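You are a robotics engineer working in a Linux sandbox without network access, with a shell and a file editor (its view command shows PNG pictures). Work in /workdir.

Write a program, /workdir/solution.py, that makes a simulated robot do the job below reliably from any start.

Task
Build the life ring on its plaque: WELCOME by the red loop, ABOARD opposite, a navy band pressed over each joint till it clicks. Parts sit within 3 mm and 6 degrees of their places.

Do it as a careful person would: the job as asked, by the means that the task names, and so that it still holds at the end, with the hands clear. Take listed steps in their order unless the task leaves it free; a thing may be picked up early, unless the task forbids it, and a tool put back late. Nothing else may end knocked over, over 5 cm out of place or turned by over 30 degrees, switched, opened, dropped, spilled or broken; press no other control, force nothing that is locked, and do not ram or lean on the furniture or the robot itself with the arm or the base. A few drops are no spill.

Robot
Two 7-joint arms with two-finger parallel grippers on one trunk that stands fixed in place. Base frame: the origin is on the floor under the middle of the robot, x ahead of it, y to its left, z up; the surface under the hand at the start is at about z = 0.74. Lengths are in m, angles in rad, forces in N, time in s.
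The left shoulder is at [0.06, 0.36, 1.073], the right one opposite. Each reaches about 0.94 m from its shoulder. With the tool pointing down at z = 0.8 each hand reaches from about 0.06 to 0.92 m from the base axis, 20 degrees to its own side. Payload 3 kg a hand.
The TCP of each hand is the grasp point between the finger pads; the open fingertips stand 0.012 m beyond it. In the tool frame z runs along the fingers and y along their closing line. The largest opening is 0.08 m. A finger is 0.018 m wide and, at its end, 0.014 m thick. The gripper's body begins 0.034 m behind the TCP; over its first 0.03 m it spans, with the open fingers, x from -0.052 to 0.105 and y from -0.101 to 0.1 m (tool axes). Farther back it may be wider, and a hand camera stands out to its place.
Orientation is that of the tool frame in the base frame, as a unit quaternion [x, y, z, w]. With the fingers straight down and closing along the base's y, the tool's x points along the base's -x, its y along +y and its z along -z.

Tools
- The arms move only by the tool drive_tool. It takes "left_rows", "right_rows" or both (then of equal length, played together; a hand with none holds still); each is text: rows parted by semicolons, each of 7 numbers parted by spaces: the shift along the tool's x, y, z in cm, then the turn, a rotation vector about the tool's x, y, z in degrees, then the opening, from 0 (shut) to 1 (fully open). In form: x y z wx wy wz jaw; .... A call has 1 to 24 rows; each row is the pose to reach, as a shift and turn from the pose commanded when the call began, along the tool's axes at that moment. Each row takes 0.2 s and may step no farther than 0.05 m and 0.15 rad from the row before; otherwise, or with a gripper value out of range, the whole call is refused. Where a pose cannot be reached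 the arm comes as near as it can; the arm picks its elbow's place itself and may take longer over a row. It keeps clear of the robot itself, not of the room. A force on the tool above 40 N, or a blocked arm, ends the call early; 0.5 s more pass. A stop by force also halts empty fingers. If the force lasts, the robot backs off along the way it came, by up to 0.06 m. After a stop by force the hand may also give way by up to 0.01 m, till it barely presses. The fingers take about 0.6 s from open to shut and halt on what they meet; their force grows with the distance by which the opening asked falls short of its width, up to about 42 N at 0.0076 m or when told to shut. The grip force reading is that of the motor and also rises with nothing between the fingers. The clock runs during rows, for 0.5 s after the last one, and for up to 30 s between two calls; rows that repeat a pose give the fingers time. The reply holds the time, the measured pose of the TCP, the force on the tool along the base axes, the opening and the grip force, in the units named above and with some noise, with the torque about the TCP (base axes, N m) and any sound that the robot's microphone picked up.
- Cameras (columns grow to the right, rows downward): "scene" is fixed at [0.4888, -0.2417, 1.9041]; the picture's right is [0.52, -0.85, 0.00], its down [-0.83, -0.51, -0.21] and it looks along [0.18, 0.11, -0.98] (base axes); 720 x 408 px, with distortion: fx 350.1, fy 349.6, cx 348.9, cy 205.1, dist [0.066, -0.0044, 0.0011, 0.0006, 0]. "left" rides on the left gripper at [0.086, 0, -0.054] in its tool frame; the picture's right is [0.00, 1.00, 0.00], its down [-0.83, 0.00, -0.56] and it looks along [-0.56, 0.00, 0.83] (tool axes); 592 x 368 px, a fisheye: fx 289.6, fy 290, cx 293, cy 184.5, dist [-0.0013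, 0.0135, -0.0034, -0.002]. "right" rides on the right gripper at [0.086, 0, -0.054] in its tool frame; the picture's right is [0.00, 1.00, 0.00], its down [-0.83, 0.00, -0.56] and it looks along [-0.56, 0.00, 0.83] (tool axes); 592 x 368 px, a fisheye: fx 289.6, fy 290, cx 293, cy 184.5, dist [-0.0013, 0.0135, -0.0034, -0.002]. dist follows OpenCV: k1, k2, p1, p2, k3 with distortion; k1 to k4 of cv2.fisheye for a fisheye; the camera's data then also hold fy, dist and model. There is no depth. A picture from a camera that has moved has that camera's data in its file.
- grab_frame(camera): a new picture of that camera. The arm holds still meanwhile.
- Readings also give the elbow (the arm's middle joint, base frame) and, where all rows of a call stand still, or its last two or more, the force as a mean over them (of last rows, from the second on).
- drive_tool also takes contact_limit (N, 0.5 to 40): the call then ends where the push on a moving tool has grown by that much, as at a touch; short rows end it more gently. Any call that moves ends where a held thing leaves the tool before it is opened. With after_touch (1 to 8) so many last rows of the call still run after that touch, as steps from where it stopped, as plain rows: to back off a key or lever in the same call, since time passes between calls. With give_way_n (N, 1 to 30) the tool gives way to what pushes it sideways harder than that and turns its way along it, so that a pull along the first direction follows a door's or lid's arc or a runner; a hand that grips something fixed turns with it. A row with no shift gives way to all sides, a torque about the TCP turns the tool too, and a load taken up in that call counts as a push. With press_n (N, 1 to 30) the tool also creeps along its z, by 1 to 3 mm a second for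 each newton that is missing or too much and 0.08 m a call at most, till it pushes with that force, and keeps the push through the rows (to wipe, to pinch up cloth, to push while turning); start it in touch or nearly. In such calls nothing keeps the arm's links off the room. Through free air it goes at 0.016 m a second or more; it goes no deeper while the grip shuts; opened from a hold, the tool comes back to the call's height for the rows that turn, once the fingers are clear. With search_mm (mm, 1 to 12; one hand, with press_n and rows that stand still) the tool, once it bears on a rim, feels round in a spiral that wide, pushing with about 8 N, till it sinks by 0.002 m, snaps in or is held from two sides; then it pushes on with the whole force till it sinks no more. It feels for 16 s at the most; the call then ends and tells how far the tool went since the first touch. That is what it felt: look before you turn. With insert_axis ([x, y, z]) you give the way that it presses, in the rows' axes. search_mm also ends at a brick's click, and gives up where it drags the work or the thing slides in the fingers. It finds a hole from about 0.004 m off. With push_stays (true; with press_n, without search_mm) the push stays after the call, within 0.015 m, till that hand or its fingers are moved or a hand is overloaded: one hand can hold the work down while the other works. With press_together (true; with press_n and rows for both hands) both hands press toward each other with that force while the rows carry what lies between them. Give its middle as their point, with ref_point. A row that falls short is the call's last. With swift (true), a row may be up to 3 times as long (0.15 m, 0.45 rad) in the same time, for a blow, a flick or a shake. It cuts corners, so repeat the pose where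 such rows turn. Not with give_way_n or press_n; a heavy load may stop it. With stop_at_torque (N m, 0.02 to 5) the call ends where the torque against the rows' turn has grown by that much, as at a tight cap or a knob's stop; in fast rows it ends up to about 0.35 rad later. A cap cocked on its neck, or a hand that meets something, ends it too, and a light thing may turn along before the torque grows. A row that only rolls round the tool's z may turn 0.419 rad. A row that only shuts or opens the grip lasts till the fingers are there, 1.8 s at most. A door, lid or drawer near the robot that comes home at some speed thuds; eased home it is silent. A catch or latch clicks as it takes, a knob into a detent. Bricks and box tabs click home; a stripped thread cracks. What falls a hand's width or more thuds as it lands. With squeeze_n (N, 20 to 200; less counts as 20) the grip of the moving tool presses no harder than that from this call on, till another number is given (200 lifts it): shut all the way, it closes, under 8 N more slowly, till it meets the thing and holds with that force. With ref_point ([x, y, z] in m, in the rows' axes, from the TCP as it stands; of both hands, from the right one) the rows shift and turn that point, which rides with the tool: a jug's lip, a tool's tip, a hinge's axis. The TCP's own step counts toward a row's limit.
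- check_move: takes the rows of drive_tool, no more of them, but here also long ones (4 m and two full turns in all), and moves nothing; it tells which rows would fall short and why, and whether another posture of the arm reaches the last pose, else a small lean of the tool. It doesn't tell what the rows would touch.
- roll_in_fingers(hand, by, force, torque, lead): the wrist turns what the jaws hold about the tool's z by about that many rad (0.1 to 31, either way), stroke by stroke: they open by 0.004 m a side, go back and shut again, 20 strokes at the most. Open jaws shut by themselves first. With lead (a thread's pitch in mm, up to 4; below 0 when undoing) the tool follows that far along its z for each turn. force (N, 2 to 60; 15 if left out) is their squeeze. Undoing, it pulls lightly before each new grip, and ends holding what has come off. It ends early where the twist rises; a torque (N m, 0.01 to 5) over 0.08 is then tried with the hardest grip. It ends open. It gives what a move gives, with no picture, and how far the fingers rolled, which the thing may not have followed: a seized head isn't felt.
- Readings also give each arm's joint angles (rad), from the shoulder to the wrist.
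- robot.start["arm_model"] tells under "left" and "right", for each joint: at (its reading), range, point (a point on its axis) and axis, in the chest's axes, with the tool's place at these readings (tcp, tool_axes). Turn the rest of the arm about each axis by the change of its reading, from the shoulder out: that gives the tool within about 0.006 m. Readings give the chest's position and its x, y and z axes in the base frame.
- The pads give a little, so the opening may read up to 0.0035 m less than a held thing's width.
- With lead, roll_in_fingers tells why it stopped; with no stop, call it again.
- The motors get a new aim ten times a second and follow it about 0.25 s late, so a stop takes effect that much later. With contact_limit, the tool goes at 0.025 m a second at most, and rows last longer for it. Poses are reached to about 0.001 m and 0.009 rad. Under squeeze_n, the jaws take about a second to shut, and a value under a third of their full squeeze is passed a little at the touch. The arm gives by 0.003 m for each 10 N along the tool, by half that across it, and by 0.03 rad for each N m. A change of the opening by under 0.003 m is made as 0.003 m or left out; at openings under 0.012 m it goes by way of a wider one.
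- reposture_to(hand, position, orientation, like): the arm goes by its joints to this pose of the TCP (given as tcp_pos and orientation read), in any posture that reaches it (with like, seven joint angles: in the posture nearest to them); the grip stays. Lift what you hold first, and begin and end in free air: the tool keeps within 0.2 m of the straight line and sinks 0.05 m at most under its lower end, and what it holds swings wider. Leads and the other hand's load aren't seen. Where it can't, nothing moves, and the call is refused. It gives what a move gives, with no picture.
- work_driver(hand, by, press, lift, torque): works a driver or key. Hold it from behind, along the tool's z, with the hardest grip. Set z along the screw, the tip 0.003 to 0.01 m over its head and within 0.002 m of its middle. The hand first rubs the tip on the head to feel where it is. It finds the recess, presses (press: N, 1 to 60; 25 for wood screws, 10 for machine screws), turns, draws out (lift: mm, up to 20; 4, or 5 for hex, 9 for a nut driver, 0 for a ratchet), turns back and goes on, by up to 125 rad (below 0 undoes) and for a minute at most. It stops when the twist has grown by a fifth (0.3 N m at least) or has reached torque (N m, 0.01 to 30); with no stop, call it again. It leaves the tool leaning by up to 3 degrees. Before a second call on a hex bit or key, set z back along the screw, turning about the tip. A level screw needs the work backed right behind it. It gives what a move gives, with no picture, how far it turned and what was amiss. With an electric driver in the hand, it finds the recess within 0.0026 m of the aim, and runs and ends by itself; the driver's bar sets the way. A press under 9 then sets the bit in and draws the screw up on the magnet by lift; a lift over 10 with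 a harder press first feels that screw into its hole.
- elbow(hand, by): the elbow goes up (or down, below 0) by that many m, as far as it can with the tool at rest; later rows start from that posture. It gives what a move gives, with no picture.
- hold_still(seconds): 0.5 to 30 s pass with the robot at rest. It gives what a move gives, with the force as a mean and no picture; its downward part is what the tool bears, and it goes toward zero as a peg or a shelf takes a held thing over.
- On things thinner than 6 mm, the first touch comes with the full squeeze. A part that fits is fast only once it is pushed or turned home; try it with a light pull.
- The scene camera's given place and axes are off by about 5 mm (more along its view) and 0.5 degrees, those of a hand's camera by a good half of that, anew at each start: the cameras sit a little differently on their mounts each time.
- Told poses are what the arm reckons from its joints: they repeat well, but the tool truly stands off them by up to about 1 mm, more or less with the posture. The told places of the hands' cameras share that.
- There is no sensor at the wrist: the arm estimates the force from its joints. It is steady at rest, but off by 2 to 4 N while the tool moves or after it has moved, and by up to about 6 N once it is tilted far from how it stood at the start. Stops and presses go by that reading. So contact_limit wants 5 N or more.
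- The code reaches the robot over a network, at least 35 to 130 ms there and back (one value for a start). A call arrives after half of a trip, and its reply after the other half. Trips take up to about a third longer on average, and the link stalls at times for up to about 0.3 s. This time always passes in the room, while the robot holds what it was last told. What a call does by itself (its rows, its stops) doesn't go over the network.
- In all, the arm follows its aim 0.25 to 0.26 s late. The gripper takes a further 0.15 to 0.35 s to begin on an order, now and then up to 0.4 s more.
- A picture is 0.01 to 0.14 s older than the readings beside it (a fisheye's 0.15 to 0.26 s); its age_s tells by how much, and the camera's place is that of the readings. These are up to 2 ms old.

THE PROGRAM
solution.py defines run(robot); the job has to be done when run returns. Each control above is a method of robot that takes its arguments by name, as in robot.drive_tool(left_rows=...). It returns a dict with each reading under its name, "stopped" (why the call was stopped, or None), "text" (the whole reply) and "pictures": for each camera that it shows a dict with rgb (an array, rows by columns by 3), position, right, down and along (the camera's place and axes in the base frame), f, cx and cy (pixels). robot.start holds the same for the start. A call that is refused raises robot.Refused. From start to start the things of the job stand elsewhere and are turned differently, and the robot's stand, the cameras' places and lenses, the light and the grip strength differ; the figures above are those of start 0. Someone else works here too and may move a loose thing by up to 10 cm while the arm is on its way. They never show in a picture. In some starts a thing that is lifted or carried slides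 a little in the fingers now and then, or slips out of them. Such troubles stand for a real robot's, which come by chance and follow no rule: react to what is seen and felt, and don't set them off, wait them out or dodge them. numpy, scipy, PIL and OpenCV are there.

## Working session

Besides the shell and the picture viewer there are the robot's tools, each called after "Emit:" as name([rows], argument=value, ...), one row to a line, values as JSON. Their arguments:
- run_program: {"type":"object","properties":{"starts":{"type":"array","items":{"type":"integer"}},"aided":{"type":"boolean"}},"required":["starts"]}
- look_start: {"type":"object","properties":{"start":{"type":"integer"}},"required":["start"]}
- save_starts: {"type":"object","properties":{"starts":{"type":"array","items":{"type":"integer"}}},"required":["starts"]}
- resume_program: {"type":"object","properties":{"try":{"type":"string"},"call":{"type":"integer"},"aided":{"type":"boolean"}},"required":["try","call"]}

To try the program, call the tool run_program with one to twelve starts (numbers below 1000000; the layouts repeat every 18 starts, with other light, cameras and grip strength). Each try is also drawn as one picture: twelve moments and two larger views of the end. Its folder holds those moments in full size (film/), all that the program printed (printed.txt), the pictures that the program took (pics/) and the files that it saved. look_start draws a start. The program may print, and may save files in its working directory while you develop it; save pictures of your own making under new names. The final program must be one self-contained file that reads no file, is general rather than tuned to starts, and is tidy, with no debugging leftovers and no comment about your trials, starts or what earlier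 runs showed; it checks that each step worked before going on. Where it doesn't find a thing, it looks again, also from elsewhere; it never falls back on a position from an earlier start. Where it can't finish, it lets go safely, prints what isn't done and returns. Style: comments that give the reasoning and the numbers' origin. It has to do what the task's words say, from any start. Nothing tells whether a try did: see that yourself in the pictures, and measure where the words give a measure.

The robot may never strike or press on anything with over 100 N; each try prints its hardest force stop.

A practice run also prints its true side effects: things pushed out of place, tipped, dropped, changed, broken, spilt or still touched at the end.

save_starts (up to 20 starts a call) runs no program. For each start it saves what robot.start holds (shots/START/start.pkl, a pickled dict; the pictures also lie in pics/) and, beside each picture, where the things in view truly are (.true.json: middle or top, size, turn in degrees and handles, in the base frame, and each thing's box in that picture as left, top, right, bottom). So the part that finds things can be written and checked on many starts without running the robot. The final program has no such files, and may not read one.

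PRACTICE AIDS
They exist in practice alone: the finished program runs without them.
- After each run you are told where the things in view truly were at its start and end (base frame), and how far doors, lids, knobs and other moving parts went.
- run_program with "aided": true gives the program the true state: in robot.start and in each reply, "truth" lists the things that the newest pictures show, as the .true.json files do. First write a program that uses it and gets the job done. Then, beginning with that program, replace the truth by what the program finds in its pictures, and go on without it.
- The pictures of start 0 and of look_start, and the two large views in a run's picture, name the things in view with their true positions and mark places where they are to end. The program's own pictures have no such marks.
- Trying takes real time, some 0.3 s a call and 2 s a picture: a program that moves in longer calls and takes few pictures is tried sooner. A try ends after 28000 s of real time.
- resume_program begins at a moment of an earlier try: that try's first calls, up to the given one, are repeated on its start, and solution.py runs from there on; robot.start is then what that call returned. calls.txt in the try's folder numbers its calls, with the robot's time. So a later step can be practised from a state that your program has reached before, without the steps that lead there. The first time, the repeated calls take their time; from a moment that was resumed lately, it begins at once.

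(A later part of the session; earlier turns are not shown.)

```bash
cd /workdir && wc -l dev/p*.py solution.py && cat dev/p6_plan.py
```

```text
    15 dev/p0_doc.py
    86 dev/p1_geom.py
   186 dev/p2_shapes.py
   211 dev/p3_vision.py
   247 dev/p4_find.py
   196 dev/p5_arm.py
   441 dev/p6_plan.py
   545 dev/p7_job.py
  1927 solution.py
  3854 total
# --------------------------------------------------------------------------------------
# Planning
# --------------------------------------------------------------------------------------

Slot = collections.namedtuple("Slot", "name shape degrees")
Grasp = collections.namedtuple("Grasp", "cost pose shut opening true")

# The order is the leaflet's; the angles count from the red loop.
BAND_SLOTS = [Slot("band", BAND, degrees) for degrees in (45, 135, 225, 315)]
SLOTS = [Slot("WELCOME quarter", QUARTER, 0), Slot("ABOARD quarter", QUARTER, 180),
         Slot("plain quarter", QUARTER, 90), Slot("plain quarter", QUARTER, 270), *BAND_SLOTS]

PINCH_DEPTH = 9 * MM        # the pads pinch 3 mm short of their ends, 12 mm past the TCP
PINCH_HEIGHT = 10 * MM      # the parts' sides are upright for their lowest 11 mm only
HOVER = 0.07                # from this far back the camera has the part in mid picture
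NUDGE = 0.03                # a push this long makes room for an open finger
APART = 0.13                # this far back from their meeting, the hands can swing past each other
CARRY = 0.045               # a part's foot over the plaque's face: 13 mm over a seated band
LIFT = shift(z=CARRY)
PARKED = np.array([0.42, 0.33, 1.03])      # of the left hand: back and high, by its shoulder
MARGIN = 2.5 * MM           # what the hand keeps from things; they are measured to 1 mm


def make_grasp(base, width, cost=0.0, pitch=0, roll=0, twist=0, offset=0):
    """pose: the open hand in the thing's frame; shut: the same once the jaws have centred and
    squared the thing; true: good for fitting. Angles are in degrees, the offset is in mm.
    The cost grows as the hand departs from upright and square; a pitch over 0 raises the camera,
    so it costs less. The jaws open 8 mm a side wider than the thing looks from that angle."""
    cost += max(pitch / 15, -pitch / 9) + abs(roll) / 4 + abs(twist) / 7 + abs(offset) / 5
    askew = turn(z=twist * DEG) @ turn(y=pitch * DEG) @ turn(x=roll * DEG)
    opening = width + (16 + 0.5 * abs(roll) + 0.7 * abs(twist) + 2 * abs(offset)) * MM
    return Grasp(cost, base @ askew @ shift(0, offset * MM, -PINCH_DEPTH),
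                 base @ turn(y=pitch * DEG) @ shift(z=-PINCH_DEPTH),
                 min(opening, FULL_OPENING), cost < 2)


def crosswise(height):
    return [tool_at((0, 0, height), yaw * DEG) for yaw in (-90, 90)]


def quarter_grasps():
    """Far away the hand has to lean outward: a place near the end and a twist let it do so
    by pitch, which keeps both fingers low. An offset lets a jaw draw the part off the wall.
    From below, only the ends are taken, to leave room for the other hand."""
    asides = (0, 0), (0, -13), (0, 13), (-14, 0), (14, 0), (-28, 0), (28, 0)
    for angle, (twist, offset), higher in itertools.product(
            (0, -8, 8, -18, 18, -28, 28, -37, 37), asides, (0, 1.5, 4)):
        bow = 0.006 * twist ** 2 * MM      # twisted jaws meet the arc's inner side first
        bases = crosswise(PINCH_HEIGHT + higher * MM)
        if abs(angle) > 25:
            bases += [turn(x=np.pi) @ base for base in crosswise((higher - 8) * MM)]
        for base, pitch, roll in itertools.product(
                on_arc(angle) @ shift(-bow) @ bases, range(-24, 49, 12), range(-18, 19, 9)):
            if abs(roll) <= 9 * higher:      # else the lower finger is in the ground
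                yield make_grasp(base, QUARTER.width, 0.5 * higher + abs(angle) / 10,
                                 pitch, roll, twist, offset)


def band_grasps():
    """Across its legs, or from edge to edge of its crown or of one leg; and that from any
    side, since it may have tipped over."""
    for higher, aside, pitch, roll in itertools.product(
            (0, 1.5, 4), (0, -5, 5, -9, 9), range(-170, 181, 10), (0, -9, 9)):
        for base in shift(y=aside * MM) @ crosswise(PINCH_HEIGHT + higher * MM):
            yield make_grasp(base, BAND.width, 0.3 * higher + abs(aside) / 4, pitch, roll)
    spots = [(shift(z=24 * MM), 2)] + [(shift(x * MM, 0, PINCH_HEIGHT) @ turn(x=tip), cost)
                                       for x in (-24, 24) for tip, cost in ((0, 6), (np.pi, 20))]
    for (spot, cost), yaw, pitch, twist in itertools.product(
            spots, (0, np.pi), range(-20, 51, 10), (0, -20, 20)):
        yield make_grasp(spot @ tool_at((0, 0, 0), yaw), 26 * MM, cost, pitch, 0, twist)


@functools.cache
def grasps_of(shape):
    """Ways to take a part, best first."""
    grasps = quarter_grasps() if shape is QUARTER else band_grasps()
    return sorted(grasps, key=lambda grasp: grasp.cost)


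def hand_corners(opening):
    return np.concatenate([corners(box) for box in hand_boxes(opening)])


def ways_down(shape, hand):
    """How a part can be set on level ground with the hand in this pose to it: pairs of its
    pose when let go and at rest. Both fingers are kept equally low, so a part that is askew in
    them settles when let go. A band rights itself from up to 34 degrees; 15 are used."""
    ways, body = [], hand_corners(FULL_OPENING)[16:]
    for tip in (0, -90, 90, 180) if shape is BAND else (0, 180):
        at_rest = turn(x=tip * DEG)
        closing = (at_rest @ hand)[:3, 1]
        level = unit(closing * (1, 1, 0))
        for slant in (0, -8, 8, -15, 15):
            let_go = turn(*level * slant * DEG) @ turn(*swing(closing, level)) @ at_rest
            poses = [shift(z=-apply(pose, shape.cloud)[:, 2].min()) @ pose
                     for pose in (let_go, at_rest)]
            if apply(poses[0] @ hand, body)[:, 2].min() > 6 * MM:
                ways.append(poses)
                break
    return ways


def uprightness(pose):
    """1 for a part that stands, 0 for one on its side, -1 for one on its back."""
    return round(pose[2, 2])


def best_rest(shape, grasp):
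    """The greatest uprightness in which a part taken so can be set down."""
    return max((uprightness(at_rest) for _, at_rest in ways_down(shape, grasp.shut)), default=-2)


class Room:
    """What is known to stand where, and which moves keep clear of it."""

    def __init__(self, arms):
        self.arms = arms
        self.table = 0.74       # as stated; measured once the plaque has been found
        self.wall, self.leaflet, self.near_corner = shift(y=9), shift(x=9), None      # not yet seen
        self.boards, self.plaque, self.loose, self.filled = [], None, [], []
        self.tried = []         # where a hand has reached for something since a part was fitted

    @property
    def open_slots(self):
        return [slot for slot in SLOTS if slot not in self.filled]

    @property
    def seated(self):
        return [Thing(slot.name, slot.shape, self.seats(slot)[0]) for slot in self.filled]

    def slots_for(self, name):
        return [slot for slot in self.open_slots if slot.name == name]

    def seats(self, slot, plaque=None):
        """Where a part has to end; a band fits either way round."""
        seat = (self.plaque.pose if plaque is None else plaque) @ along_ring(slot.degrees)
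        return [seat, seat @ turn(z=np.pi)] if slot.shape is BAND else [seat]

    def seat_under(self, part, slots):
        """The slot and seat number into which a part has fallen, or None. A band may lie
        up to half its length along the ring."""
        leeway = 0.005, 0.012, 0.004, 0.2, 0.2, 0.25
        for slot in slots:
            for number, seat in enumerate(self.seats(slot)):
                if np.all(abs(offset_of(inv(seat) @ part.pose)) < leeway):
                    return slot, number
        return None

    def parts(self, but=None):
        return [part for part in self.loose + self.seated if part is not but]

    def on_table(self, points, margin):
        """Whether points lie that far within the table's edges and not behind the leaflet."""
        points = np.insert(points[..., :2], 2, self.table, axis=-1)
        back, aside, _ = np.moveaxis(apply(inv(self.leaflet), points), -1, 0)
        return (np.all(points[..., :2] > self.near_corner + margin, axis=-1)
                & (apply(inv(self.wall), points)[..., 1] < -margin)
                & ((back < -0.012) | (abs(aside) > LEAFLET_WIDTH / 2 + 0.012)))

    def cloud(self, but=None, plaque=True):
        """Points on all that stands on the table. The leaflet and the boards are found
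        to about 0.01 m only, and are made that much larger."""
        half = LEAFLET_WIDTH / 2 + 0.01
        sheet = np.mgrid[0:1, -half:half:56j, 0:LEAFLET_HEIGHT:38j].reshape(3, -1).T
        x, y = BOARD_DEPTH / 2 + 0.005, BOARD_WIDTH / 2 + 0.005
        board = np.mgrid[-x:x:30j, -y:y:38j, 0:1].reshape(3, -1).T + UP * BOARD_THICKNESS
        things = [part for part in self.loose if part is not but]
        if plaque and self.plaque:
            things += [self.plaque, *self.seated]
        return np.concatenate([apply(self.leaflet @ shift(-0.01) @ turn(y=LEAFLET_LEAN), sheet),
                               *(apply(pose, board) for pose in self.boards),
                               *(thing.cloud for thing in things)])

    def clearance(self, tools, opening, cloud, load=None):
        """The least gap between the hand (with its load) and the room, at each of these poses."""
        boxes, points, gaps = hand_boxes(opening), hand_corners(opening), []
        if load:
            points = np.r_[points, load.cloud]
        for tool in tools:
            outline = apply(tool, points)
            low, high = outline.min(axis=0), outline.max(axis=0)
            least = min(low[2] - self.table, -apply(inv(self.wall), outline)[:, 1].max())
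            near = np.all((cloud > low - 0.03) & (cloud < high + 0.03), axis=1)
            if near.any():
                local = apply(inv(tool), cloud[near])
                outside = np.maximum(boxes[..., 0] - local[:, None], local[:, None] - boxes[..., 1])
                least = min(least, norm(np.maximum(outside, 0), axis=2).min())
                if load:
                    least = min(least, cKDTree(load.cloud).query(local)[0].min())
            gaps.append(least)
        return np.array(gaps)

    def links_clear(self, arm, joints, slack=0.0):
        """Whether the links keep off the wall, the other hand where it parks, and the leaflet."""
        _, balls = arm.model.bodies(joints)
        clear = apply(inv(self.wall), balls)[..., 1] < -0.065 + slack
        clear &= norm(balls - PARKED * (1, -arm.model.outward, 1) - 0.1 * UP, axis=2) > 0.16 - slack
        sheet = apply(inv(self.leaflet @ turn(y=LEAFLET_LEAN) @ shift(z=LEAFLET_HEIGHT / 2)), balls)
        outside = np.maximum(abs(sheet) - (0, LEAFLET_WIDTH / 2, LEAFLET_HEIGHT / 2), 0)
        return np.all(clear & (norm(outside, axis=2) > 0.08 - slack), axis=1)

    def postures(self, arm, groups):
        """For each group of poses that are to be driven between: the joints at its first pose,
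        with the elbow leaning so that all of them are in reach (NaN if they are not)."""
        groups = np.array(groups)
        result = np.full((len(groups), 7), np.nan)
        for swivel in (-0.1, -0.35, -0.6, 0.15):
            wanting = np.flatnonzero(np.isnan(result[:, 0]))
            if len(wanting):
                joints, good = arm.model.solve(groups[wanting].reshape(-1, 4, 4), swivel)
                good = (good & self.links_clear(arm, joints)).reshape(len(wanting), -1).all(axis=1)
                joints = joints.reshape(len(wanting), -1, 7)
                good &= np.ptp(joints, axis=1).max(axis=1) < 0.9      # no flip on the way
                result[wanting[good]] = joints[good, 0]
        return result

    def route(self, arm, goal, joints):
        """Stops (pose, joints) between which the arm can swing by its joints to the goal.
        Detours draw both ends toward a free place in front of the shoulder."""
        hub = np.array([0.55, 0.2 * arm.model.outward, self.table + 0.15])
        cloud = self.cloud()

        def drawn_in(pose, share):
            return shift(*np.maximum(hub - pose[:3, 3], (-1, -1, 0)) * share) @ pose

        def free(first, last):
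            count = int(abs(last - first).max() / 0.05) + 4
            way = np.linspace(first, last, count)
            gaps = self.clearance(arm.model.bodies(way)[0], arm.width, cloud, arm.load)
            # 12 mm on the way, for the model's error, or as much as the ends allow.
            needed = min(12 * MM, gaps[0] - 3 * MM, gaps[-1] - 3 * MM)
            return gaps.min() > needed and self.links_clear(arm, way[2:], slack=0.015).all()

        for shares in sorted(itertools.product((0, 0.25, 0.55, 1), repeat=2), key=sum):
            poses = [drawn_in(end, share) for end, share in zip((arm.pose, goal), shares) if share]
            stops = [(pose, self.postures(arm, [[pose]])[0]) for pose in poses] + [(goal, joints)]
            way = [arm.joints] + [posture for _, posture in stops]
            if np.isfinite(way).all() and all(map(free, way, way[1:])):
                return stops
        raise Setback(f"the {arm.side} arm has no free way")

    def workable(self, arm, pose, grasps, cloud, then=LIFT, margin=MARGIN):
        """Yields the grasps, in their order, with which the arm can take a thing in that
        pose and then shift it so, each with the joints for hovering over it."""
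        grasps = [grasp for grasp in grasps if pose[2] @ grasp.pose[:, 2] < -np.cos(55 * DEG)]
        for batch in (grasps[i:i + 100] for i in range(0, len(grasps), 100)):
            tools = pose @ np.array([grasp.pose for grasp in batch])
            way = [tools @ shift(z=-HOVER), tools @ shift(z=-0.02), tools, then @ tools]
            groups = np.stack(way, axis=1)
            for grasp, group, joints in zip(batch, groups, self.postures(arm, groups)):
                gaps = (self.clearance([tool], grasp.opening, cloud)[0] for tool in group[2::-1])
                if np.isfinite(joints[0]) and all(room > margin for room in gaps):
                    yield grasp, joints

    def untried(self, thing, grasps):
        """Those of the grasps that have not come to nothing twice already."""
        tools = thing.pose @ np.reshape([grasp.pose for grasp in grasps], (-1, 4, 4))
        tries = np.zeros(len(grasps))
        for tool in self.tried:
            tries += np.all(abs(tools - tool) < (0.17, 0.17, 0.17, 0.008), axis=(1, 2))
        return list(itertools.compress(grasps, tries < 2))

    def seat_for(self, arm, part, slots, grasp):
        """The slot nearest to the part that the arm can fill with this grasp:
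        (slot, number of its seat), or None. The seat that twists the wrist least is taken."""
        cloud = self.cloud(but=part, plaque=False)
        for slot in sorted(slots, key=lambda slot: gap(self.seats(slot)[0], part.pose)[0]):
            twists = {number: abs(joints[6] - arm.model.limits[6].mean())
                      for number, seat in enumerate(self.seats(slot))
                      for _, joints in self.workable(arm, seat, [grasp], cloud)}
            if twists:
                return slot, min(twists, key=twists.get)
        return None

    def direct_grasp(self, arm, part, slots):
        """The best grasp that serves both for taking the part and for fitting it, or None."""
        grasps = self.untried(part, [grasp for grasp in grasps_of(part.shape) if grasp.true])
        return next((grasp for grasp, _ in self.workable(arm, part.pose, grasps, self.cloud())
                     if self.seat_for(arm, part, slots, grasp)), None)

    def fetching_grasp(self, arm, part, righting=False):
        """The best grasp for taking the part and setting it down upright (from its back, on its
        side); failing that, and unless righting is a must, any grasp. None if there is none."""
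        grasps, makeshift = self.untried(part, grasps_of(part.shape)), None
        wanted = min(uprightness(part.pose) + 1, 1)
        for grasp, _ in self.workable(arm, part.pose, grasps, self.cloud()):
            if part.name == UPTURNED or best_rest(part.shape, grasp) >= wanted:
                return grasp
            makeshift = makeshift or grasp
        return None if righting else makeshift

    def way_out(self, arm, part):
        """A push with shut fingers into more room, for a part that they cannot get around:
        (where they come down, the joints for hovering there, the push), or None."""
        points, cloud = part.cloud, self.cloud(but=part)
        foot = np.r_[points.mean(axis=0)[:2], points[:, 2].min()]
        around = cKDTree(cloud[cloud[:, 2] > foot[2] + 4 * MM, :2])

        def roominess(heading):
            way = points + np.linspace(0.2, 1, 5)[:, None, None] * NUDGE * heading[:3, 0]
            gaps = np.minimum(around.query(way[..., :2])[0], -apply(inv(self.wall), way)[..., 1])
            return np.sqrt(np.clip(gaps, 0, 0.04)).mean() + self.on_table(way, 0).all()

        headings = [frame(foot, (0, 0, yaw * DEG)) for yaw in range(0, 360, 15)]
        for heading in sorted(headings, key=roominess, reverse=True)[:16]:      # not into a corner
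            ahead, aside, above = apply(inv(heading), points).T
            touches = []
            for tips, line in itertools.product((6, 15), (0, -10, 10, -20, 20)):
                off_line = abs(aside - line * MM)
                met = ahead[(off_line < 9 * MM) & (above > (tips + 2) * MM)]
                # The shut fingertips fit in a circle of 17 mm radius; they start 4 mm off.
                start = ahead[off_line < 0.02].min(initial=0) - 0.021
                if len(met) and met.min() - start < 0.03:
                    touches += [inv(part.pose) @ heading
                                @ tool_at((start, line * MM, (tips + 12) * MM), yaw * DEG)
                                @ turn(y=pitch * DEG)
                                for pitch in (0, 15, 30) for yaw in (0, 180, 90, -90)]
            touches = self.untried(part, [Grasp(0, pose, None, 0, False) for pose in touches])
            push = shift(*heading[:3, 0] * (NUDGE + 0.012))
            for touch, joints in self.workable(arm, part.pose, touches, self.cloud(), push):
                tool = part.pose @ touch.pose
                if self.clearance(between(tool, push @ tool, 8), 0, cloud).min() > MARGIN:
                    return touch, joints, push
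        return None

    def resting_place(self, arm, slots):
        """Where to set the held part down so that it can be taken anew for fitting:
        (the hand's pose, joints above that, the part as it will rest)."""
        load, hand, cloud = arm.load, inv(arm.load.pose), self.cloud()
        around, side = cKDTree(cloud[:, :2]), arm.model.outward
        spots = [frame((x, y * side, self.table), (0, 0, yaw * DEG))      # well within reach
                 for x in (0.55, 0.5, 0.46, 0.42) for y in (0.26, 0.33, 0.18, 0.1)
                 for yaw in range(0, 360, 30)]

        def next_grasp(part):
            if uprightness(part.pose) == 1:
                return self.direct_grasp(arm, part, slots)
            return self.fetching_grasp(arm, part, righting=True)

        makeshift = None
        for let_go, at_rest in ways_down(load.shape, hand):
            clouds = [apply(spot @ at_rest, load.shape.cloud) for spot in spots]
            free = [spot for spot, points in zip(spots, clouds) if self.on_table(points, 0.04).all()
                    and around.query(points[:, :2])[0].min() > 0.035]      # room for a finger
            free.sort(key=lambda spot: np.dot((8, 1), gap(spot @ let_go @ hand, arm.pose)))
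            for spot in free:
                tool, part = spot @ let_go @ hand, load.at(spot @ at_rest)
                group = [shift(z=CARRY) @ tool, tool @ shift(z=-HOVER), shift(z=0.01) @ tool]
                joints = self.postures(arm, [group])[0]
                if (np.isfinite(joints[0])
                        and self.clearance(group, FULL_OPENING, cloud).min() > MARGIN):
                    if not slots or next_grasp(part):
                        return tool, joints, part
                    makeshift = makeshift or (tool, joints, part)
        if not makeshift:
            raise Setback(f"there is no place to set the {load.name} down")
        return makeshift

    def meeting(self, giver, taker):
        """How a quarter held from below can change hands, the hands level and facing each
        other in front of the robot: (its pose, the taker's grasp, each arm's joints APART)."""
        hand = inv(giver.load.pose)
        bases = on_arc(-8 * np.sign(hand[1, 3])) @ crosswise(PINCH_HEIGHT)
        options = []
        for x, yaw, spin, base in itertools.product(
                (0.55, 0.47), (0, -20, 20), range(0, 360, 45), bases):
            pose = (frame((x, 0, self.table + 0.2), (0, 0, yaw * DEG))
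                    @ turn(x=giver.model.outward * np.pi / 2) @ turn(z=spin * DEG))
            options.append((pose, make_grasp(base, QUARTER.width)))
        joints, spare = [], np.inf
        for arm, tools in ((giver, [pose @ hand for pose, _ in options]),
                           (taker, [pose @ grasp.pose for pose, grasp in options])):
            joints.append(self.postures(arm, [[tool @ shift(z=-APART), tool] for tool in tools]))
            to_limits = abs(joints[-1][..., None] - arm.model.limits)
            spare = np.minimum(spare, to_limits.min(axis=(1, 2)))
        if np.isnan(spare).all():
            raise Setback("the hands cannot meet")
        best = np.nanargmax(spare)
        return *options[best], joints[0][best], joints[1][best]

    def plaque_can_slide(self, goal):
        """Whether the plaque can slide to that pose without coming within 6 mm of anything."""
        around = cKDTree(self.cloud(plaque=False)[:, :2])
        rim = PLAQUE.cloud[norm(PLAQUE.cloud[:, :2], axis=1) > 0.12]
        way = [apply(pose, rim)[:, :2] for pose in between(self.plaque.pose, goal, 8)]
        gaps = [around.query(points)[0].min() for points in way]
        return min(gaps) >= min(6 * MM, gaps[0] - MM) and self.on_table(way[-1], 0).all()

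    def handy_plaque_pose(self):
        """The nearest pose of the plaque in which either hand can fill each open slot from
        straight above, with its elbow well bent (it feels forces poorly when stretched)."""
        steps = sorted(0.02 * np.mgrid[-13:6, -7:8].reshape(2, -1).T, key=norm)[1:]
        goals = filter(self.plaque_can_slide, (shift(*step) @ self.plaque.pose for step in steps))
        cloud, most, best = self.cloud(plaque=False), -1, None
        for goal in itertools.chain([self.plaque.pose], goals):
            reach = EASY_REACH + (0.01 if best is None else 0)      # no slide for a trifle
            served = 0
            for arm, slot in itertools.product(self.arms, self.open_slots):
                seat = self.seats(slot, goal)[0]
                if norm((seat[:3, 3] - arm.model.shoulder)[:2]) < reach:
                    grasps = grasps_of(slot.shape)[:2]
                    tools = [seat @ grasp.pose for grasp in grasps]
                    served += self.clearance(tools, grasps[0].opening, cloud).max() > 2 * MARGIN
            if served > most:
                most, best = served, goal
            if served == 2 * len(self.open_slots):
                break
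        return best

    def plaque_hold(self, goal):
        """An arm and a grasp for sliding the plaque: on the loop's block, across two free pegs
        or on a seated quarter. None if there is no such hold within reach. At the block the
        fingers stand just outside the rim and 7 mm over the table."""
        covered = [slot.degrees for slot in self.filled if slot.shape is QUARTER]
        holds = [(tool_at((0.139, 0, -4 * MM), np.pi), 34 * MM)]      # the camera faces the anchor
        holds += [(along_ring(degrees) @ base, QUARTER.width)
                  for degrees in covered if degrees for base in crosswise(PINCH_HEIGHT)]
        for degrees, spread in zip(range(0, 360, 90), np.array(PEG_SPREAD) * DEG):
            width = 2 * (RING_RADIUS * np.sin(spread) + PEG_RADIUS)
            if degrees not in covered and width < FULL_OPENING - 3 * MARGIN:
                middle = (RING_RADIUS * np.cos(spread), 0, 7.5 * MM)
                holds += [(turn(z=degrees * DEG) @ tool_at(middle, yaw), width)
                          for yaw in (0, np.pi)]
        grasps = [make_grasp(*hold, pitch=pitch) for pitch in (0, 10) for hold in holds]
        return self.best_hold(grasps, goal)

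    def best_hold(self, grasps, goal):
        """Of these grasps in the plaque's frame, the one best for taking it to that pose, and
        its arm; or None. A hold beside the line of the push would twist in the jaws."""
        start, grasps, options = self.plaque.pose, self.untried(self.plaque, grasps), []
        heading = unit((inv(start) @ goal)[:3, 3].round(6))
        for arm in self.arms:
            for grasp, _ in self.workable(arm, start, grasps, self.cloud(), goal @ inv(start)):
                way = [pose @ grasp.pose for pose in between(start, goal, 5)]
                if self.clearance(way, grasp.opening, self.cloud(plaque=False)).min() > MARGIN:
                    reach = max(norm(tool[:3, 3] - arm.model.shoulder) for tool in way)
                    lever = abs(np.cross(heading, grasp.pose[:3, 3])[2])
                    options.append((grasp.cost + 10 * reach + 20 * lever, arm, grasp))
        return min(options, key=lambda option: option[0])[1:] if options else None
```

```bash
cd /workdir && sed -n 1,420p dev/p7_job.py
```

```text
# --------------------------------------------------------------------------------------
# The job
# --------------------------------------------------------------------------------------

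TOUCH = 7           # N; the force estimate wanders by up to 4 N in motion
SEATING_FORCE = 10  # N; a quarter slides onto its pegs freely
CLICK_FORCE = 30    # N; push fits want up to 24 N, and the estimate may be 6 N off
TOLERANCE = 3 * MM, 6 * DEG      # the task's
TRUE_ENOUGH = 2 * MM      # the tolerance, less twice what the cameras may be off
MAX_SETBACKS = 10   # over any one part

# A picture that shows nothing useful can also make a fit's arithmetic fail.
TROUBLES = Setback, ValueError, IndexError, cv2.error


class Job:
    def __init__(self, robot):
        readings = dict(robot.start)
        self.arms = [Arm(robot, side, readings) for side in ("left", "right")]
        self.room = Room(self.arms)
        self.home = None        # where the plaque stood before the robot first slid it
        self.surveys = 0        # made so far

    # ---- moving ----

    def travel(self, arm, goal, joints=None):
        if joints is None:
            joints = self.room.postures(arm, [[goal]])[0]
        for pose, posture in self.room.route(arm, goal, joints):
            if not arm.swing_to(pose, posture):
                raise Setback(f"the {arm.side} arm was stopped on its way")

    def park(self, arm):
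        """Out of the other arm's way; from there the camera sees its half of the table."""
        goal = tool_at(PARKED * (1, arm.model.outward, 1))
        if gap(arm.pose, goal)[0] > 0.01:
            self.travel(arm, goal)

    def make_way_for(self, arm):
        for other in self.arms:
            if other is not arm:
                self.park(other)

    @staticmethod
    def feel_to(arm, goal):
        """Slides until something is touched; tells whether the goal was reached. A first
        stop can come from the force estimate alone, so it is tried once more from there."""
        for _ in range(2):
            if arm.slide(goal, contact_limit=TOUCH) or gap(arm.pose, goal)[0] < 1.5 * MM:
                return True
        return False

    # ---- looking ----

    def look_at(self, arm, place, yaw=0.0, pitch=0.0, distance=0.11):
        """A picture with that place in its middle, from as near that as the arm can come."""
        self.make_way_for(arm)
        away = unit((place - arm.model.shoulder) * (1, 1, 0))
        aim = tool_at(place, np.arctan2(away[1], away[0]) + yaw * arm.model.outward)
        poses = [shift(*back * (0.4 * UP - away)) @ aim @ turn(y=pitch) @ shift(z=-distance)
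                 for back in np.arange(0, 0.25, 0.03)]
        gaps = self.room.clearance(poses, arm.width, self.room.cloud())
        for pose, joints, room in zip(poses, self.room.postures(arm, [[p] for p in poses]), gaps):
            if np.isfinite(joints[0]) and room > 0.025:
                self.travel(arm, pose, joints)
                arm.wait()
                return [arm.look()]
        return []

    def overlook(self):
        """Pictures of the whole table from the height at which the hands start. Each survey
        stands and turns a little differently, so that a finger never hides the same spot."""
        back, twist = 0.04 * (self.surveys % 3), 0.25 * (0, 1, -1, 2)[self.surveys % 4]
        self.surveys += 1
        views = []
        for arm in sorted(self.arms, key=lambda arm: -arm.pose[0, 3]):
            self.make_way_for(arm)
            side = arm.model.outward
            for x, y, yaw in ((0.60, 0.10, -0.3), (0.70, 0.24, 0.9), (0.70, 0.34, -0.4)):
                self.travel(arm, tool_at((x - back, y * side, 1.0), (yaw + twist) * side))
                arm.wait()
                views.append(arm.look())
            self.park(arm)
            arm.wait()
            views.append(arm.look())
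        return views

    def calibrate(self, arm):
        """Corrects the camera's mount: the plaque has to be in one place from all sides.
        Turns about the tool show the error across it, pitches the error along it."""
        plaque = self.room.plaque
        views = [view for yaw, pitch in ((1.3, 0), (0, 0.45), (-1.3, -0.25), (-2.8, 0))
                 for view in self.look_at(arm, plaque.place, yaw, pitch)]
        plaque, score = fit(plaque, views, self.room.seated, FLAT, (14, 12, 9, 6, 4, 3, 2), True)
        if score < FOUND:
            arm.mount = np.eye(4)
            raise Setback("the plaque is not where it was seen")
        arm.calibrated = True
        self.room.plaque, self.room.table = plaque, plaque.place[2] - PLAQUE_THICKNESS
        return views

    def survey(self):
        room, views = self.room, self.overlook()
        room.wall, room.leaflet = find_wall(views, room.table), find_leaflet(views, room.table)
        room.near_corner = find_table_edges(views, room.table)
        room.boards, room.loose = find_boards(views, room.table), []
        plaque, score = find_plaque(views, room.table, room.filled)
        if score < FOUND:
            raise Setback("the plaque was not found")
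        room.plaque = plaque
        for arm in self.arms:
            if not arm.calibrated:
                views += self.calibrate(arm)
        for shape, find in ((QUARTER, find_quarters), (BAND, find_bands)):
            wanted = [slot.name for slot in room.open_slots if slot.shape is shape]
            parts, total = self.find_parts(shape, find, views), len(room.loose) + len(wanted)
            while len(room.loose) < total and (part := next(parts, None)):
                listed = sum(other.name == part.name for other in room.loose)
                if part.name == UPTURNED or listed < wanted.count(part.name):
                    room.loose.append(part)

    def find_parts(self, shape, find, views):
        """Yields loose parts of one shape, the clearest first. Those that have fallen into a
        slot or onto something come later, and what is doubtful gets a closer look last."""
        room, doubtful = self.room, []

        def search(height, around=np.inf):
            area = room.on_table(GRID, 0.01) & (norm(GRID - room.plaque.place[:2], axis=2) < around)
            return find(views, room.table + height, area, room.parts())

        def searches():
            yield search(0)
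            near = nearest_views(views, room.plaque.place)
            yield [self.sight_seat(slot, near) for slot in room.open_slots if slot.shape is shape]
            # On the pegs, on the ring, against the rim; then on another loose part.
            yield from (search(height, 0.2) for height in (0.02, 0.04, 0))
            yield search(0.025)

        def is_new(part):
            return room.on_table(part.place, 0) and not any(map(part.overlaps, room.parts()))

        def ranked(fits):
            return (result for result in sorted(fits, key=lambda result: -result[1])
                    if result[1] > FAINT and is_new(result[0]))

        def named(part, pictures):
            return part if shape is BAND else Thing(read_quarter(part, pictures), shape, part.pose)

        for fits in searches():
            doubtful += [result for result in fits if result[1] <= SURE]
            yield from (named(part, views) for part, score in ranked(fits) if score > SURE)
        for part, _ in itertools.islice(ranked(doubtful), 5):
            arm = min(self.arms, key=lambda arm: norm(arm.model.shoulder - part.place))
            close = self.look_at(arm, part.place) + self.look_at(arm, part.place, -1.4) or views
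            level = part.at(frame(part.place, (0, 0, yaw_of(part.pose))))
            guesses = [part, level, part.at(part.pose @ UPSIDE_DOWN)]
            part, score = refit(guesses, close, room.parts(), [LOOSE])
            if score > FOUND and is_new(part):
                yield named(part, close)

    def sight(self, thing, views, hiding=()):
        """Measures a thing anew near where it was."""
        if not views:
            raise Setback(f"no camera can come near the {thing.name}")
        others = [*self.room.parts(but=thing), *hiding]
        measured, score = refit([thing], views, others, [FLAT if thing.shape is PLAQUE else LOOSE])
        if score < FOUND:
            raise Setback(f"the {thing.name} is not where it was seen")
        thing.pose = measured.pose

    def sight_load(self, arm, view):
        """Measures how the part sits in the fingers, and returns it in the base frame.
        It may have slid along its own arc or down, or swung about the line between the pads."""
        load, pinch = arm.load, shift(z=PINCH_DEPTH)
        if not arm.holding:
            raise Setback(f"the {load.name} has left the fingers")
        swings = [pinch @ turn(y=angle * DEG) @ inv(pinch) for angle in (0, -20, 20)]
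        slides = np.eye(4), shift(z=-7 * MM), on_arc(-7), on_arc(7)
        guesses = [load.at(arm.pose @ swung @ load.pose @ slid)
                   for swung, slid in itertools.product(swings, slides)]
        others = self.room.seated if load.shape is BAND else ()
        held, score = refit(guesses, [view], others, [HELD, LOOSE])
        if score < FOUND:
            raise Setback(f"the {held.name} has shifted in the fingers")
        arm.load = held.at(inv(arm.pose) @ held.pose)
        return held

    def sight_seat(self, slot, views):
        """The part in that slot as these pictures show it, and its score."""
        seat = self.room.seats(slot)[0]
        others = [part for part in self.room.parts() if gap(part.pose, seat)[0] > 0.01]
        return fit(Thing(slot.name, slot.shape, seat), views, others, SEATED, (7, 5, 3, 2))

    def check_seats(self, slots, views):
        """Measures these parts against the plaque, and returns how each stands off its seat.
        The slot of one that is gone (the bare place scores up to 0.4) or astray is reopened."""
        room, errors = self.room, {}
        self.sight(room.plaque, views)
        for slot in slots:
            part, score = self.sight_seat(slot, views)
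            seat = room.seats(slot)[0]
            astray = np.any(np.greater(gap(part.pose, seat), TOLERANCE))
            if score < 0.5 or (astray and score > FOUND):
                room.filled.remove(slot)
                raise Setback(f"the {slot.name} does not sit in its place")
            errors[slot] = offset_of(inv(seat) @ part.pose)[:2]
        return errors

    def inspect(self):
        """Checks all that has been fitted, from three sides."""
        place = self.room.plaque.place
        arm = min(self.arms, key=lambda arm: norm(arm.pose[:3, 3] - place))
        arm.set_jaw(FULL_OPENING)
        views = [view for yaw in (1.2, -0.5, -2.2)
                 for view in self.look_at(arm, place, yaw, distance=0.15)]      # the whole ring
        return self.check_seats(list(self.room.filled), views)

    # ---- handling ----

    def take_hold(self, arm, thing, grasp, then=LIFT):
        """Measures the thing from above and again from close by, then shuts the jaws on it.
        Returns False if those closer looks call for another grasp."""
        room = self.room

        def posture():
            ways = room.workable(arm, thing.pose, [grasp], room.cloud(), then, MARGIN / 3)
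            return next(ways, (None, None))[1]

        room.tried.append(thing.pose @ grasp.pose)
        self.make_way_for(arm)
        arm.set_jaw(grasp.opening)
        self.travel(arm, thing.pose @ grasp.pose @ shift(z=-HOVER), posture())
        arm.wait()
        views = [arm.look()]
        self.sight(thing, views)
        if thing.shape is QUARTER and read_quarter(thing, views) != thing.name:
            raise Setback(f"from close by, this is not the {thing.name}")
        if posture() is None:
            return False
        arrived = self.feel_to(arm, thing.pose @ grasp.pose @ shift(z=-HOVER / 2))
        if thing.shape is not PLAQUE or not room.filled:      # from so low the ring hides its face
            self.sight(thing, [arm.look()])
        if not (arrived and self.feel_to(arm, thing.pose @ grasp.pose)):
            raise Setback(f"the hand met something on its way to the {thing.name}")
        height = arm.pose[2, 3]
        arm.set_jaw(0)
        # Jaws that shut on a rounded top ride up it; a sound grip moves the hand by 1 mm at most.
        if not arm.holding or arm.pose[2, 3] > height + 3 * MM:
            raise Setback(f"the fingers missed the {thing.name}")
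        return True

    def lift(self, arm):
        lowest = apply(arm.pose, arm.load.cloud)[:, 2].min()
        arm.rise(max(self.room.plaque.place[2] + CARRY - lowest, 0.03))
        self.sight_load(arm, arm.look())

    @staticmethod
    def let_go(arm):
        arm.set_jaw(min(arm.width + 0.014, FULL_OPENING))      # within the 16 mm kept free for it
        arm.load = None
        arm.slide(arm.pose @ shift(z=-HOVER))

    def turn_over(self, giver):
        """Passes a quarter held from below to the other hand, which takes it from its top."""
        taker = next(arm for arm in self.arms if arm is not giver)
        pose, grasp, giver_joints, taker_joints = self.room.meeting(giver, taker)
        part, giving = giver.load.at(pose), pose @ inv(giver.load.pose)
        apart = {taker: pose @ grasp.pose @ shift(z=-APART), giver: giving @ shift(z=-APART)}
        self.travel(giver, apart[giver], giver_joints)
        self.travel(taker, apart[taker], taker_joints)
        try:
            taker.set_jaw(grasp.opening)
            taker.slide(pose @ grasp.pose @ shift(z=-HOVER))
            giver.slide(giving)
            views = [taker.look()]
            self.sight(part, views)
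            if self.feel_to(taker, part.pose @ grasp.pose):
                taker.set_jaw(0)
            if not taker.holding:
                raise Setback("the quarter did not change hands")
            taker.load = Thing(read_quarter(part, views), QUARTER, inv(grasp.shut))
            self.let_go(giver)
        finally:
            for arm, tool in apart.items():
                arm.slide(tool)
        self.sight_load(taker, taker.look())
        self.set_down(taker, self.room.slots_for(taker.load.name))

    def set_down(self, arm, slots=()):
        self.make_way_for(arm)
        tool, joints, part = self.room.resting_place(arm, slots)
        self.travel(arm, shift(z=CARRY) @ tool, joints)
        arm.slide(tool, contact_limit=TOUCH)
        self.let_go(arm)
        self.room.loose.append(part)

    def nudge(self, arm, part, touch, joints, push):
        """Comes down beside a part and pushes it along."""
        self.room.tried.append(part.pose @ touch.pose)
        self.make_way_for(arm)
        arm.set_jaw(touch.opening)
        self.travel(arm, part.pose @ touch.pose @ shift(z=-HOVER), joints)
        arm.wait()
        self.sight(part, [arm.look()])
        if not self.feel_to(arm, part.pose @ touch.pose):
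            raise Setback(f"the hand met something on its way to the {part.name}")
        arm.slide(push @ arm.pose, contact_limit=2 * TOUCH)
        arm.slide(shift(*-6 * MM * unit(push[:3, 3])) @ arm.pose @ shift(z=-HOVER))

    def slide_plaque(self, goal):
        """Slides the plaque toward a pose; returns False if it offers no hold for that.
        Round pegs roll between the pads by up to a degree a centimetre and would drop out
        after 0.1 m, so one hold serves for 0.06 m at most."""
        plaque = self.room.plaque
        goal = between(plaque.pose, goal, int(gap(plaque.pose, goal)[0] / 0.061) + 2)[1]
        if not (hold := self.room.plaque_hold(goal)):
            return False
        (arm, grasp), move = hold, goal @ inv(plaque.pose)
        if self.take_hold(arm, plaque, grasp, move):
            self.home = plaque.place if self.home is None else self.home
            in_hand = inv(arm.pose) @ plaque.pose
            arm.slide(move @ arm.pose, speed=0.04)
            plaque.pose = frame((arm.pose @ in_hand)[:3, 3], rotvec_of(goal))
            self.let_go(arm)
            self.sight(plaque, [arm.look()])
        return True

    def sight_over_plaque(self, arm):
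        """Part and plaque are measured in one picture, so the errors of camera and arm cancel."""
        view = arm.look()
        self.sight(self.room.plaque, [view], [self.sight_load(arm, view)])

    def lower_into(self, arm, slot, number):
        """Brings the held part down to its seat. The pegs allow 0.8 mm, so it is measured
        once more from 5 mm over them, and again each time that it lands on top of them."""
        room = self.room

        def over_seat(height):
            return room.seats(slot)[number] @ shift(z=height) @ inv(arm.load.pose)

        def posture():
            way = [over_seat(CARRY), over_seat(0), over_seat(0) @ shift(z=-HOVER)]
            joints = room.postures(arm, [way])[0]
            gaps = room.clearance(way, arm.width, room.cloud(plaque=False))
            if np.isnan(joints[0]) or gaps.min() < MM:
                raise Setback(f"the {slot.name} cannot be fitted as it sits in the fingers")
            return joints

        self.travel(arm, over_seat(CARRY), posture())
        arm.wait()
        self.sight_over_plaque(arm)
        posture()
        arm.slide(over_seat(0.035))        # lined up while still over its neighbours
        for attempt in range(4):
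            arm.slide(over_seat(PEG_HEIGHT + 5 * MM), contact_limit=TOUCH)
            self.sight_over_plaque(arm)
            posture()
            arm.slide(over_seat(PEG_HEIGHT + 3 * MM), contact_limit=TOUCH)
            if not arm.slide(over_seat(0), contact_limit=TOUCH) and attempt >= 2 and arm.holding:
                arm.push(SEATING_FORCE, search_mm=3)        # sight alone has failed twice
            # On top of the pegs it stops 12 mm short; with a finger on the loop's block, up to 6.
            if arm.clicked or (arm.holding and (arm.pose - over_seat(0))[2, 3] < 6.5 * MM):
                return
        raise Setback(f"the {slot.name} does not go down into its place")

    def press_with_fingertips(self, arm, slot):
        """For a band that slid up between the pads: shut fingers push on its crown."""
        seat = self.room.seats(slot)[0]
        arm.set_jaw(0)
        arm.slide(tool_at(seat[:3, 3] + 0.06 * UP, yaw_of(arm.pose)))
        arm.rise(-0.018, contact_limit=TOUCH)        # tips 12 mm long, crown 32 mm high
        arm.push(CLICK_FORCE)
        arm.rise(0.045)
        arm.set_jaw(FULL_OPENING)

    def press_home(self, arm, slot):
        arm.push(CLICK_FORCE if slot.shape is BAND else SEATING_FORCE)
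        self.let_go(arm)
        if slot.shape is BAND and not arm.clicked:
            self.press_with_fingertips(arm, slot)

    def count_as_fitted(self, arm, slot):
        self.room.filled.append(slot)
        self.check_seats([slot], [arm.look()])
        self.room.tried = []

    def fit_part(self, arm, slot, number):
        self.lower_into(arm, slot, number)
        self.press_home(arm, slot)
        if slot.shape is BAND and not arm.clicked:
            raise Setback("the band did not click")
        self.count_as_fitted(arm, slot)

    def fit_in_place(self, arm, slot, number):
        """For a part that has fallen into its slot. A band may have clicked as the fingers shut
        over it, and would bring the ring along if lifted. So it is only lined up and pressed;
        if it then stays silent, it was fast already."""
        self.sight_over_plaque(arm)
        arm.slide(self.room.seats(slot)[number] @ inv(arm.load.pose), contact_limit=TOUCH)
        self.press_home(arm, slot)
        self.count_as_fitted(arm, slot)

    def next_part(self):
        """Takes a part that is due and fits it; or, where no one grasp serves for both, sets it
        down in front of the robot for the next round. What has fallen on the plaque goes first."""
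        room, due = self.room, self.room.open_slots[0].name
        fallen = [part for part in room.loose if part.name == UPTURNED
                  or norm((part.cloud - room.plaque.place)[:, :2], axis=1).min() < PLAQUE_RADIUS]
        parts = fallen or [part for part in room.loose if part.name == due]
        if not parts:
            raise Setback(f"no loose {due} was found")
        goal = room.plaque.pose if fallen else room.handy_plaque_pose()
        if goal is not room.plaque.pose and self.slide_plaque(goal):
            return
        slots = room.slots_for(due)
        pairs = sorted(itertools.product(self.arms, parts),
                       key=lambda pair: norm(pair[1].place - pair[0].model.shoulder))
        plans = itertools.chain(
            ((arm, part, room.direct_grasp(arm, part, slots))
             for arm, part in pairs if part.name == due),
```

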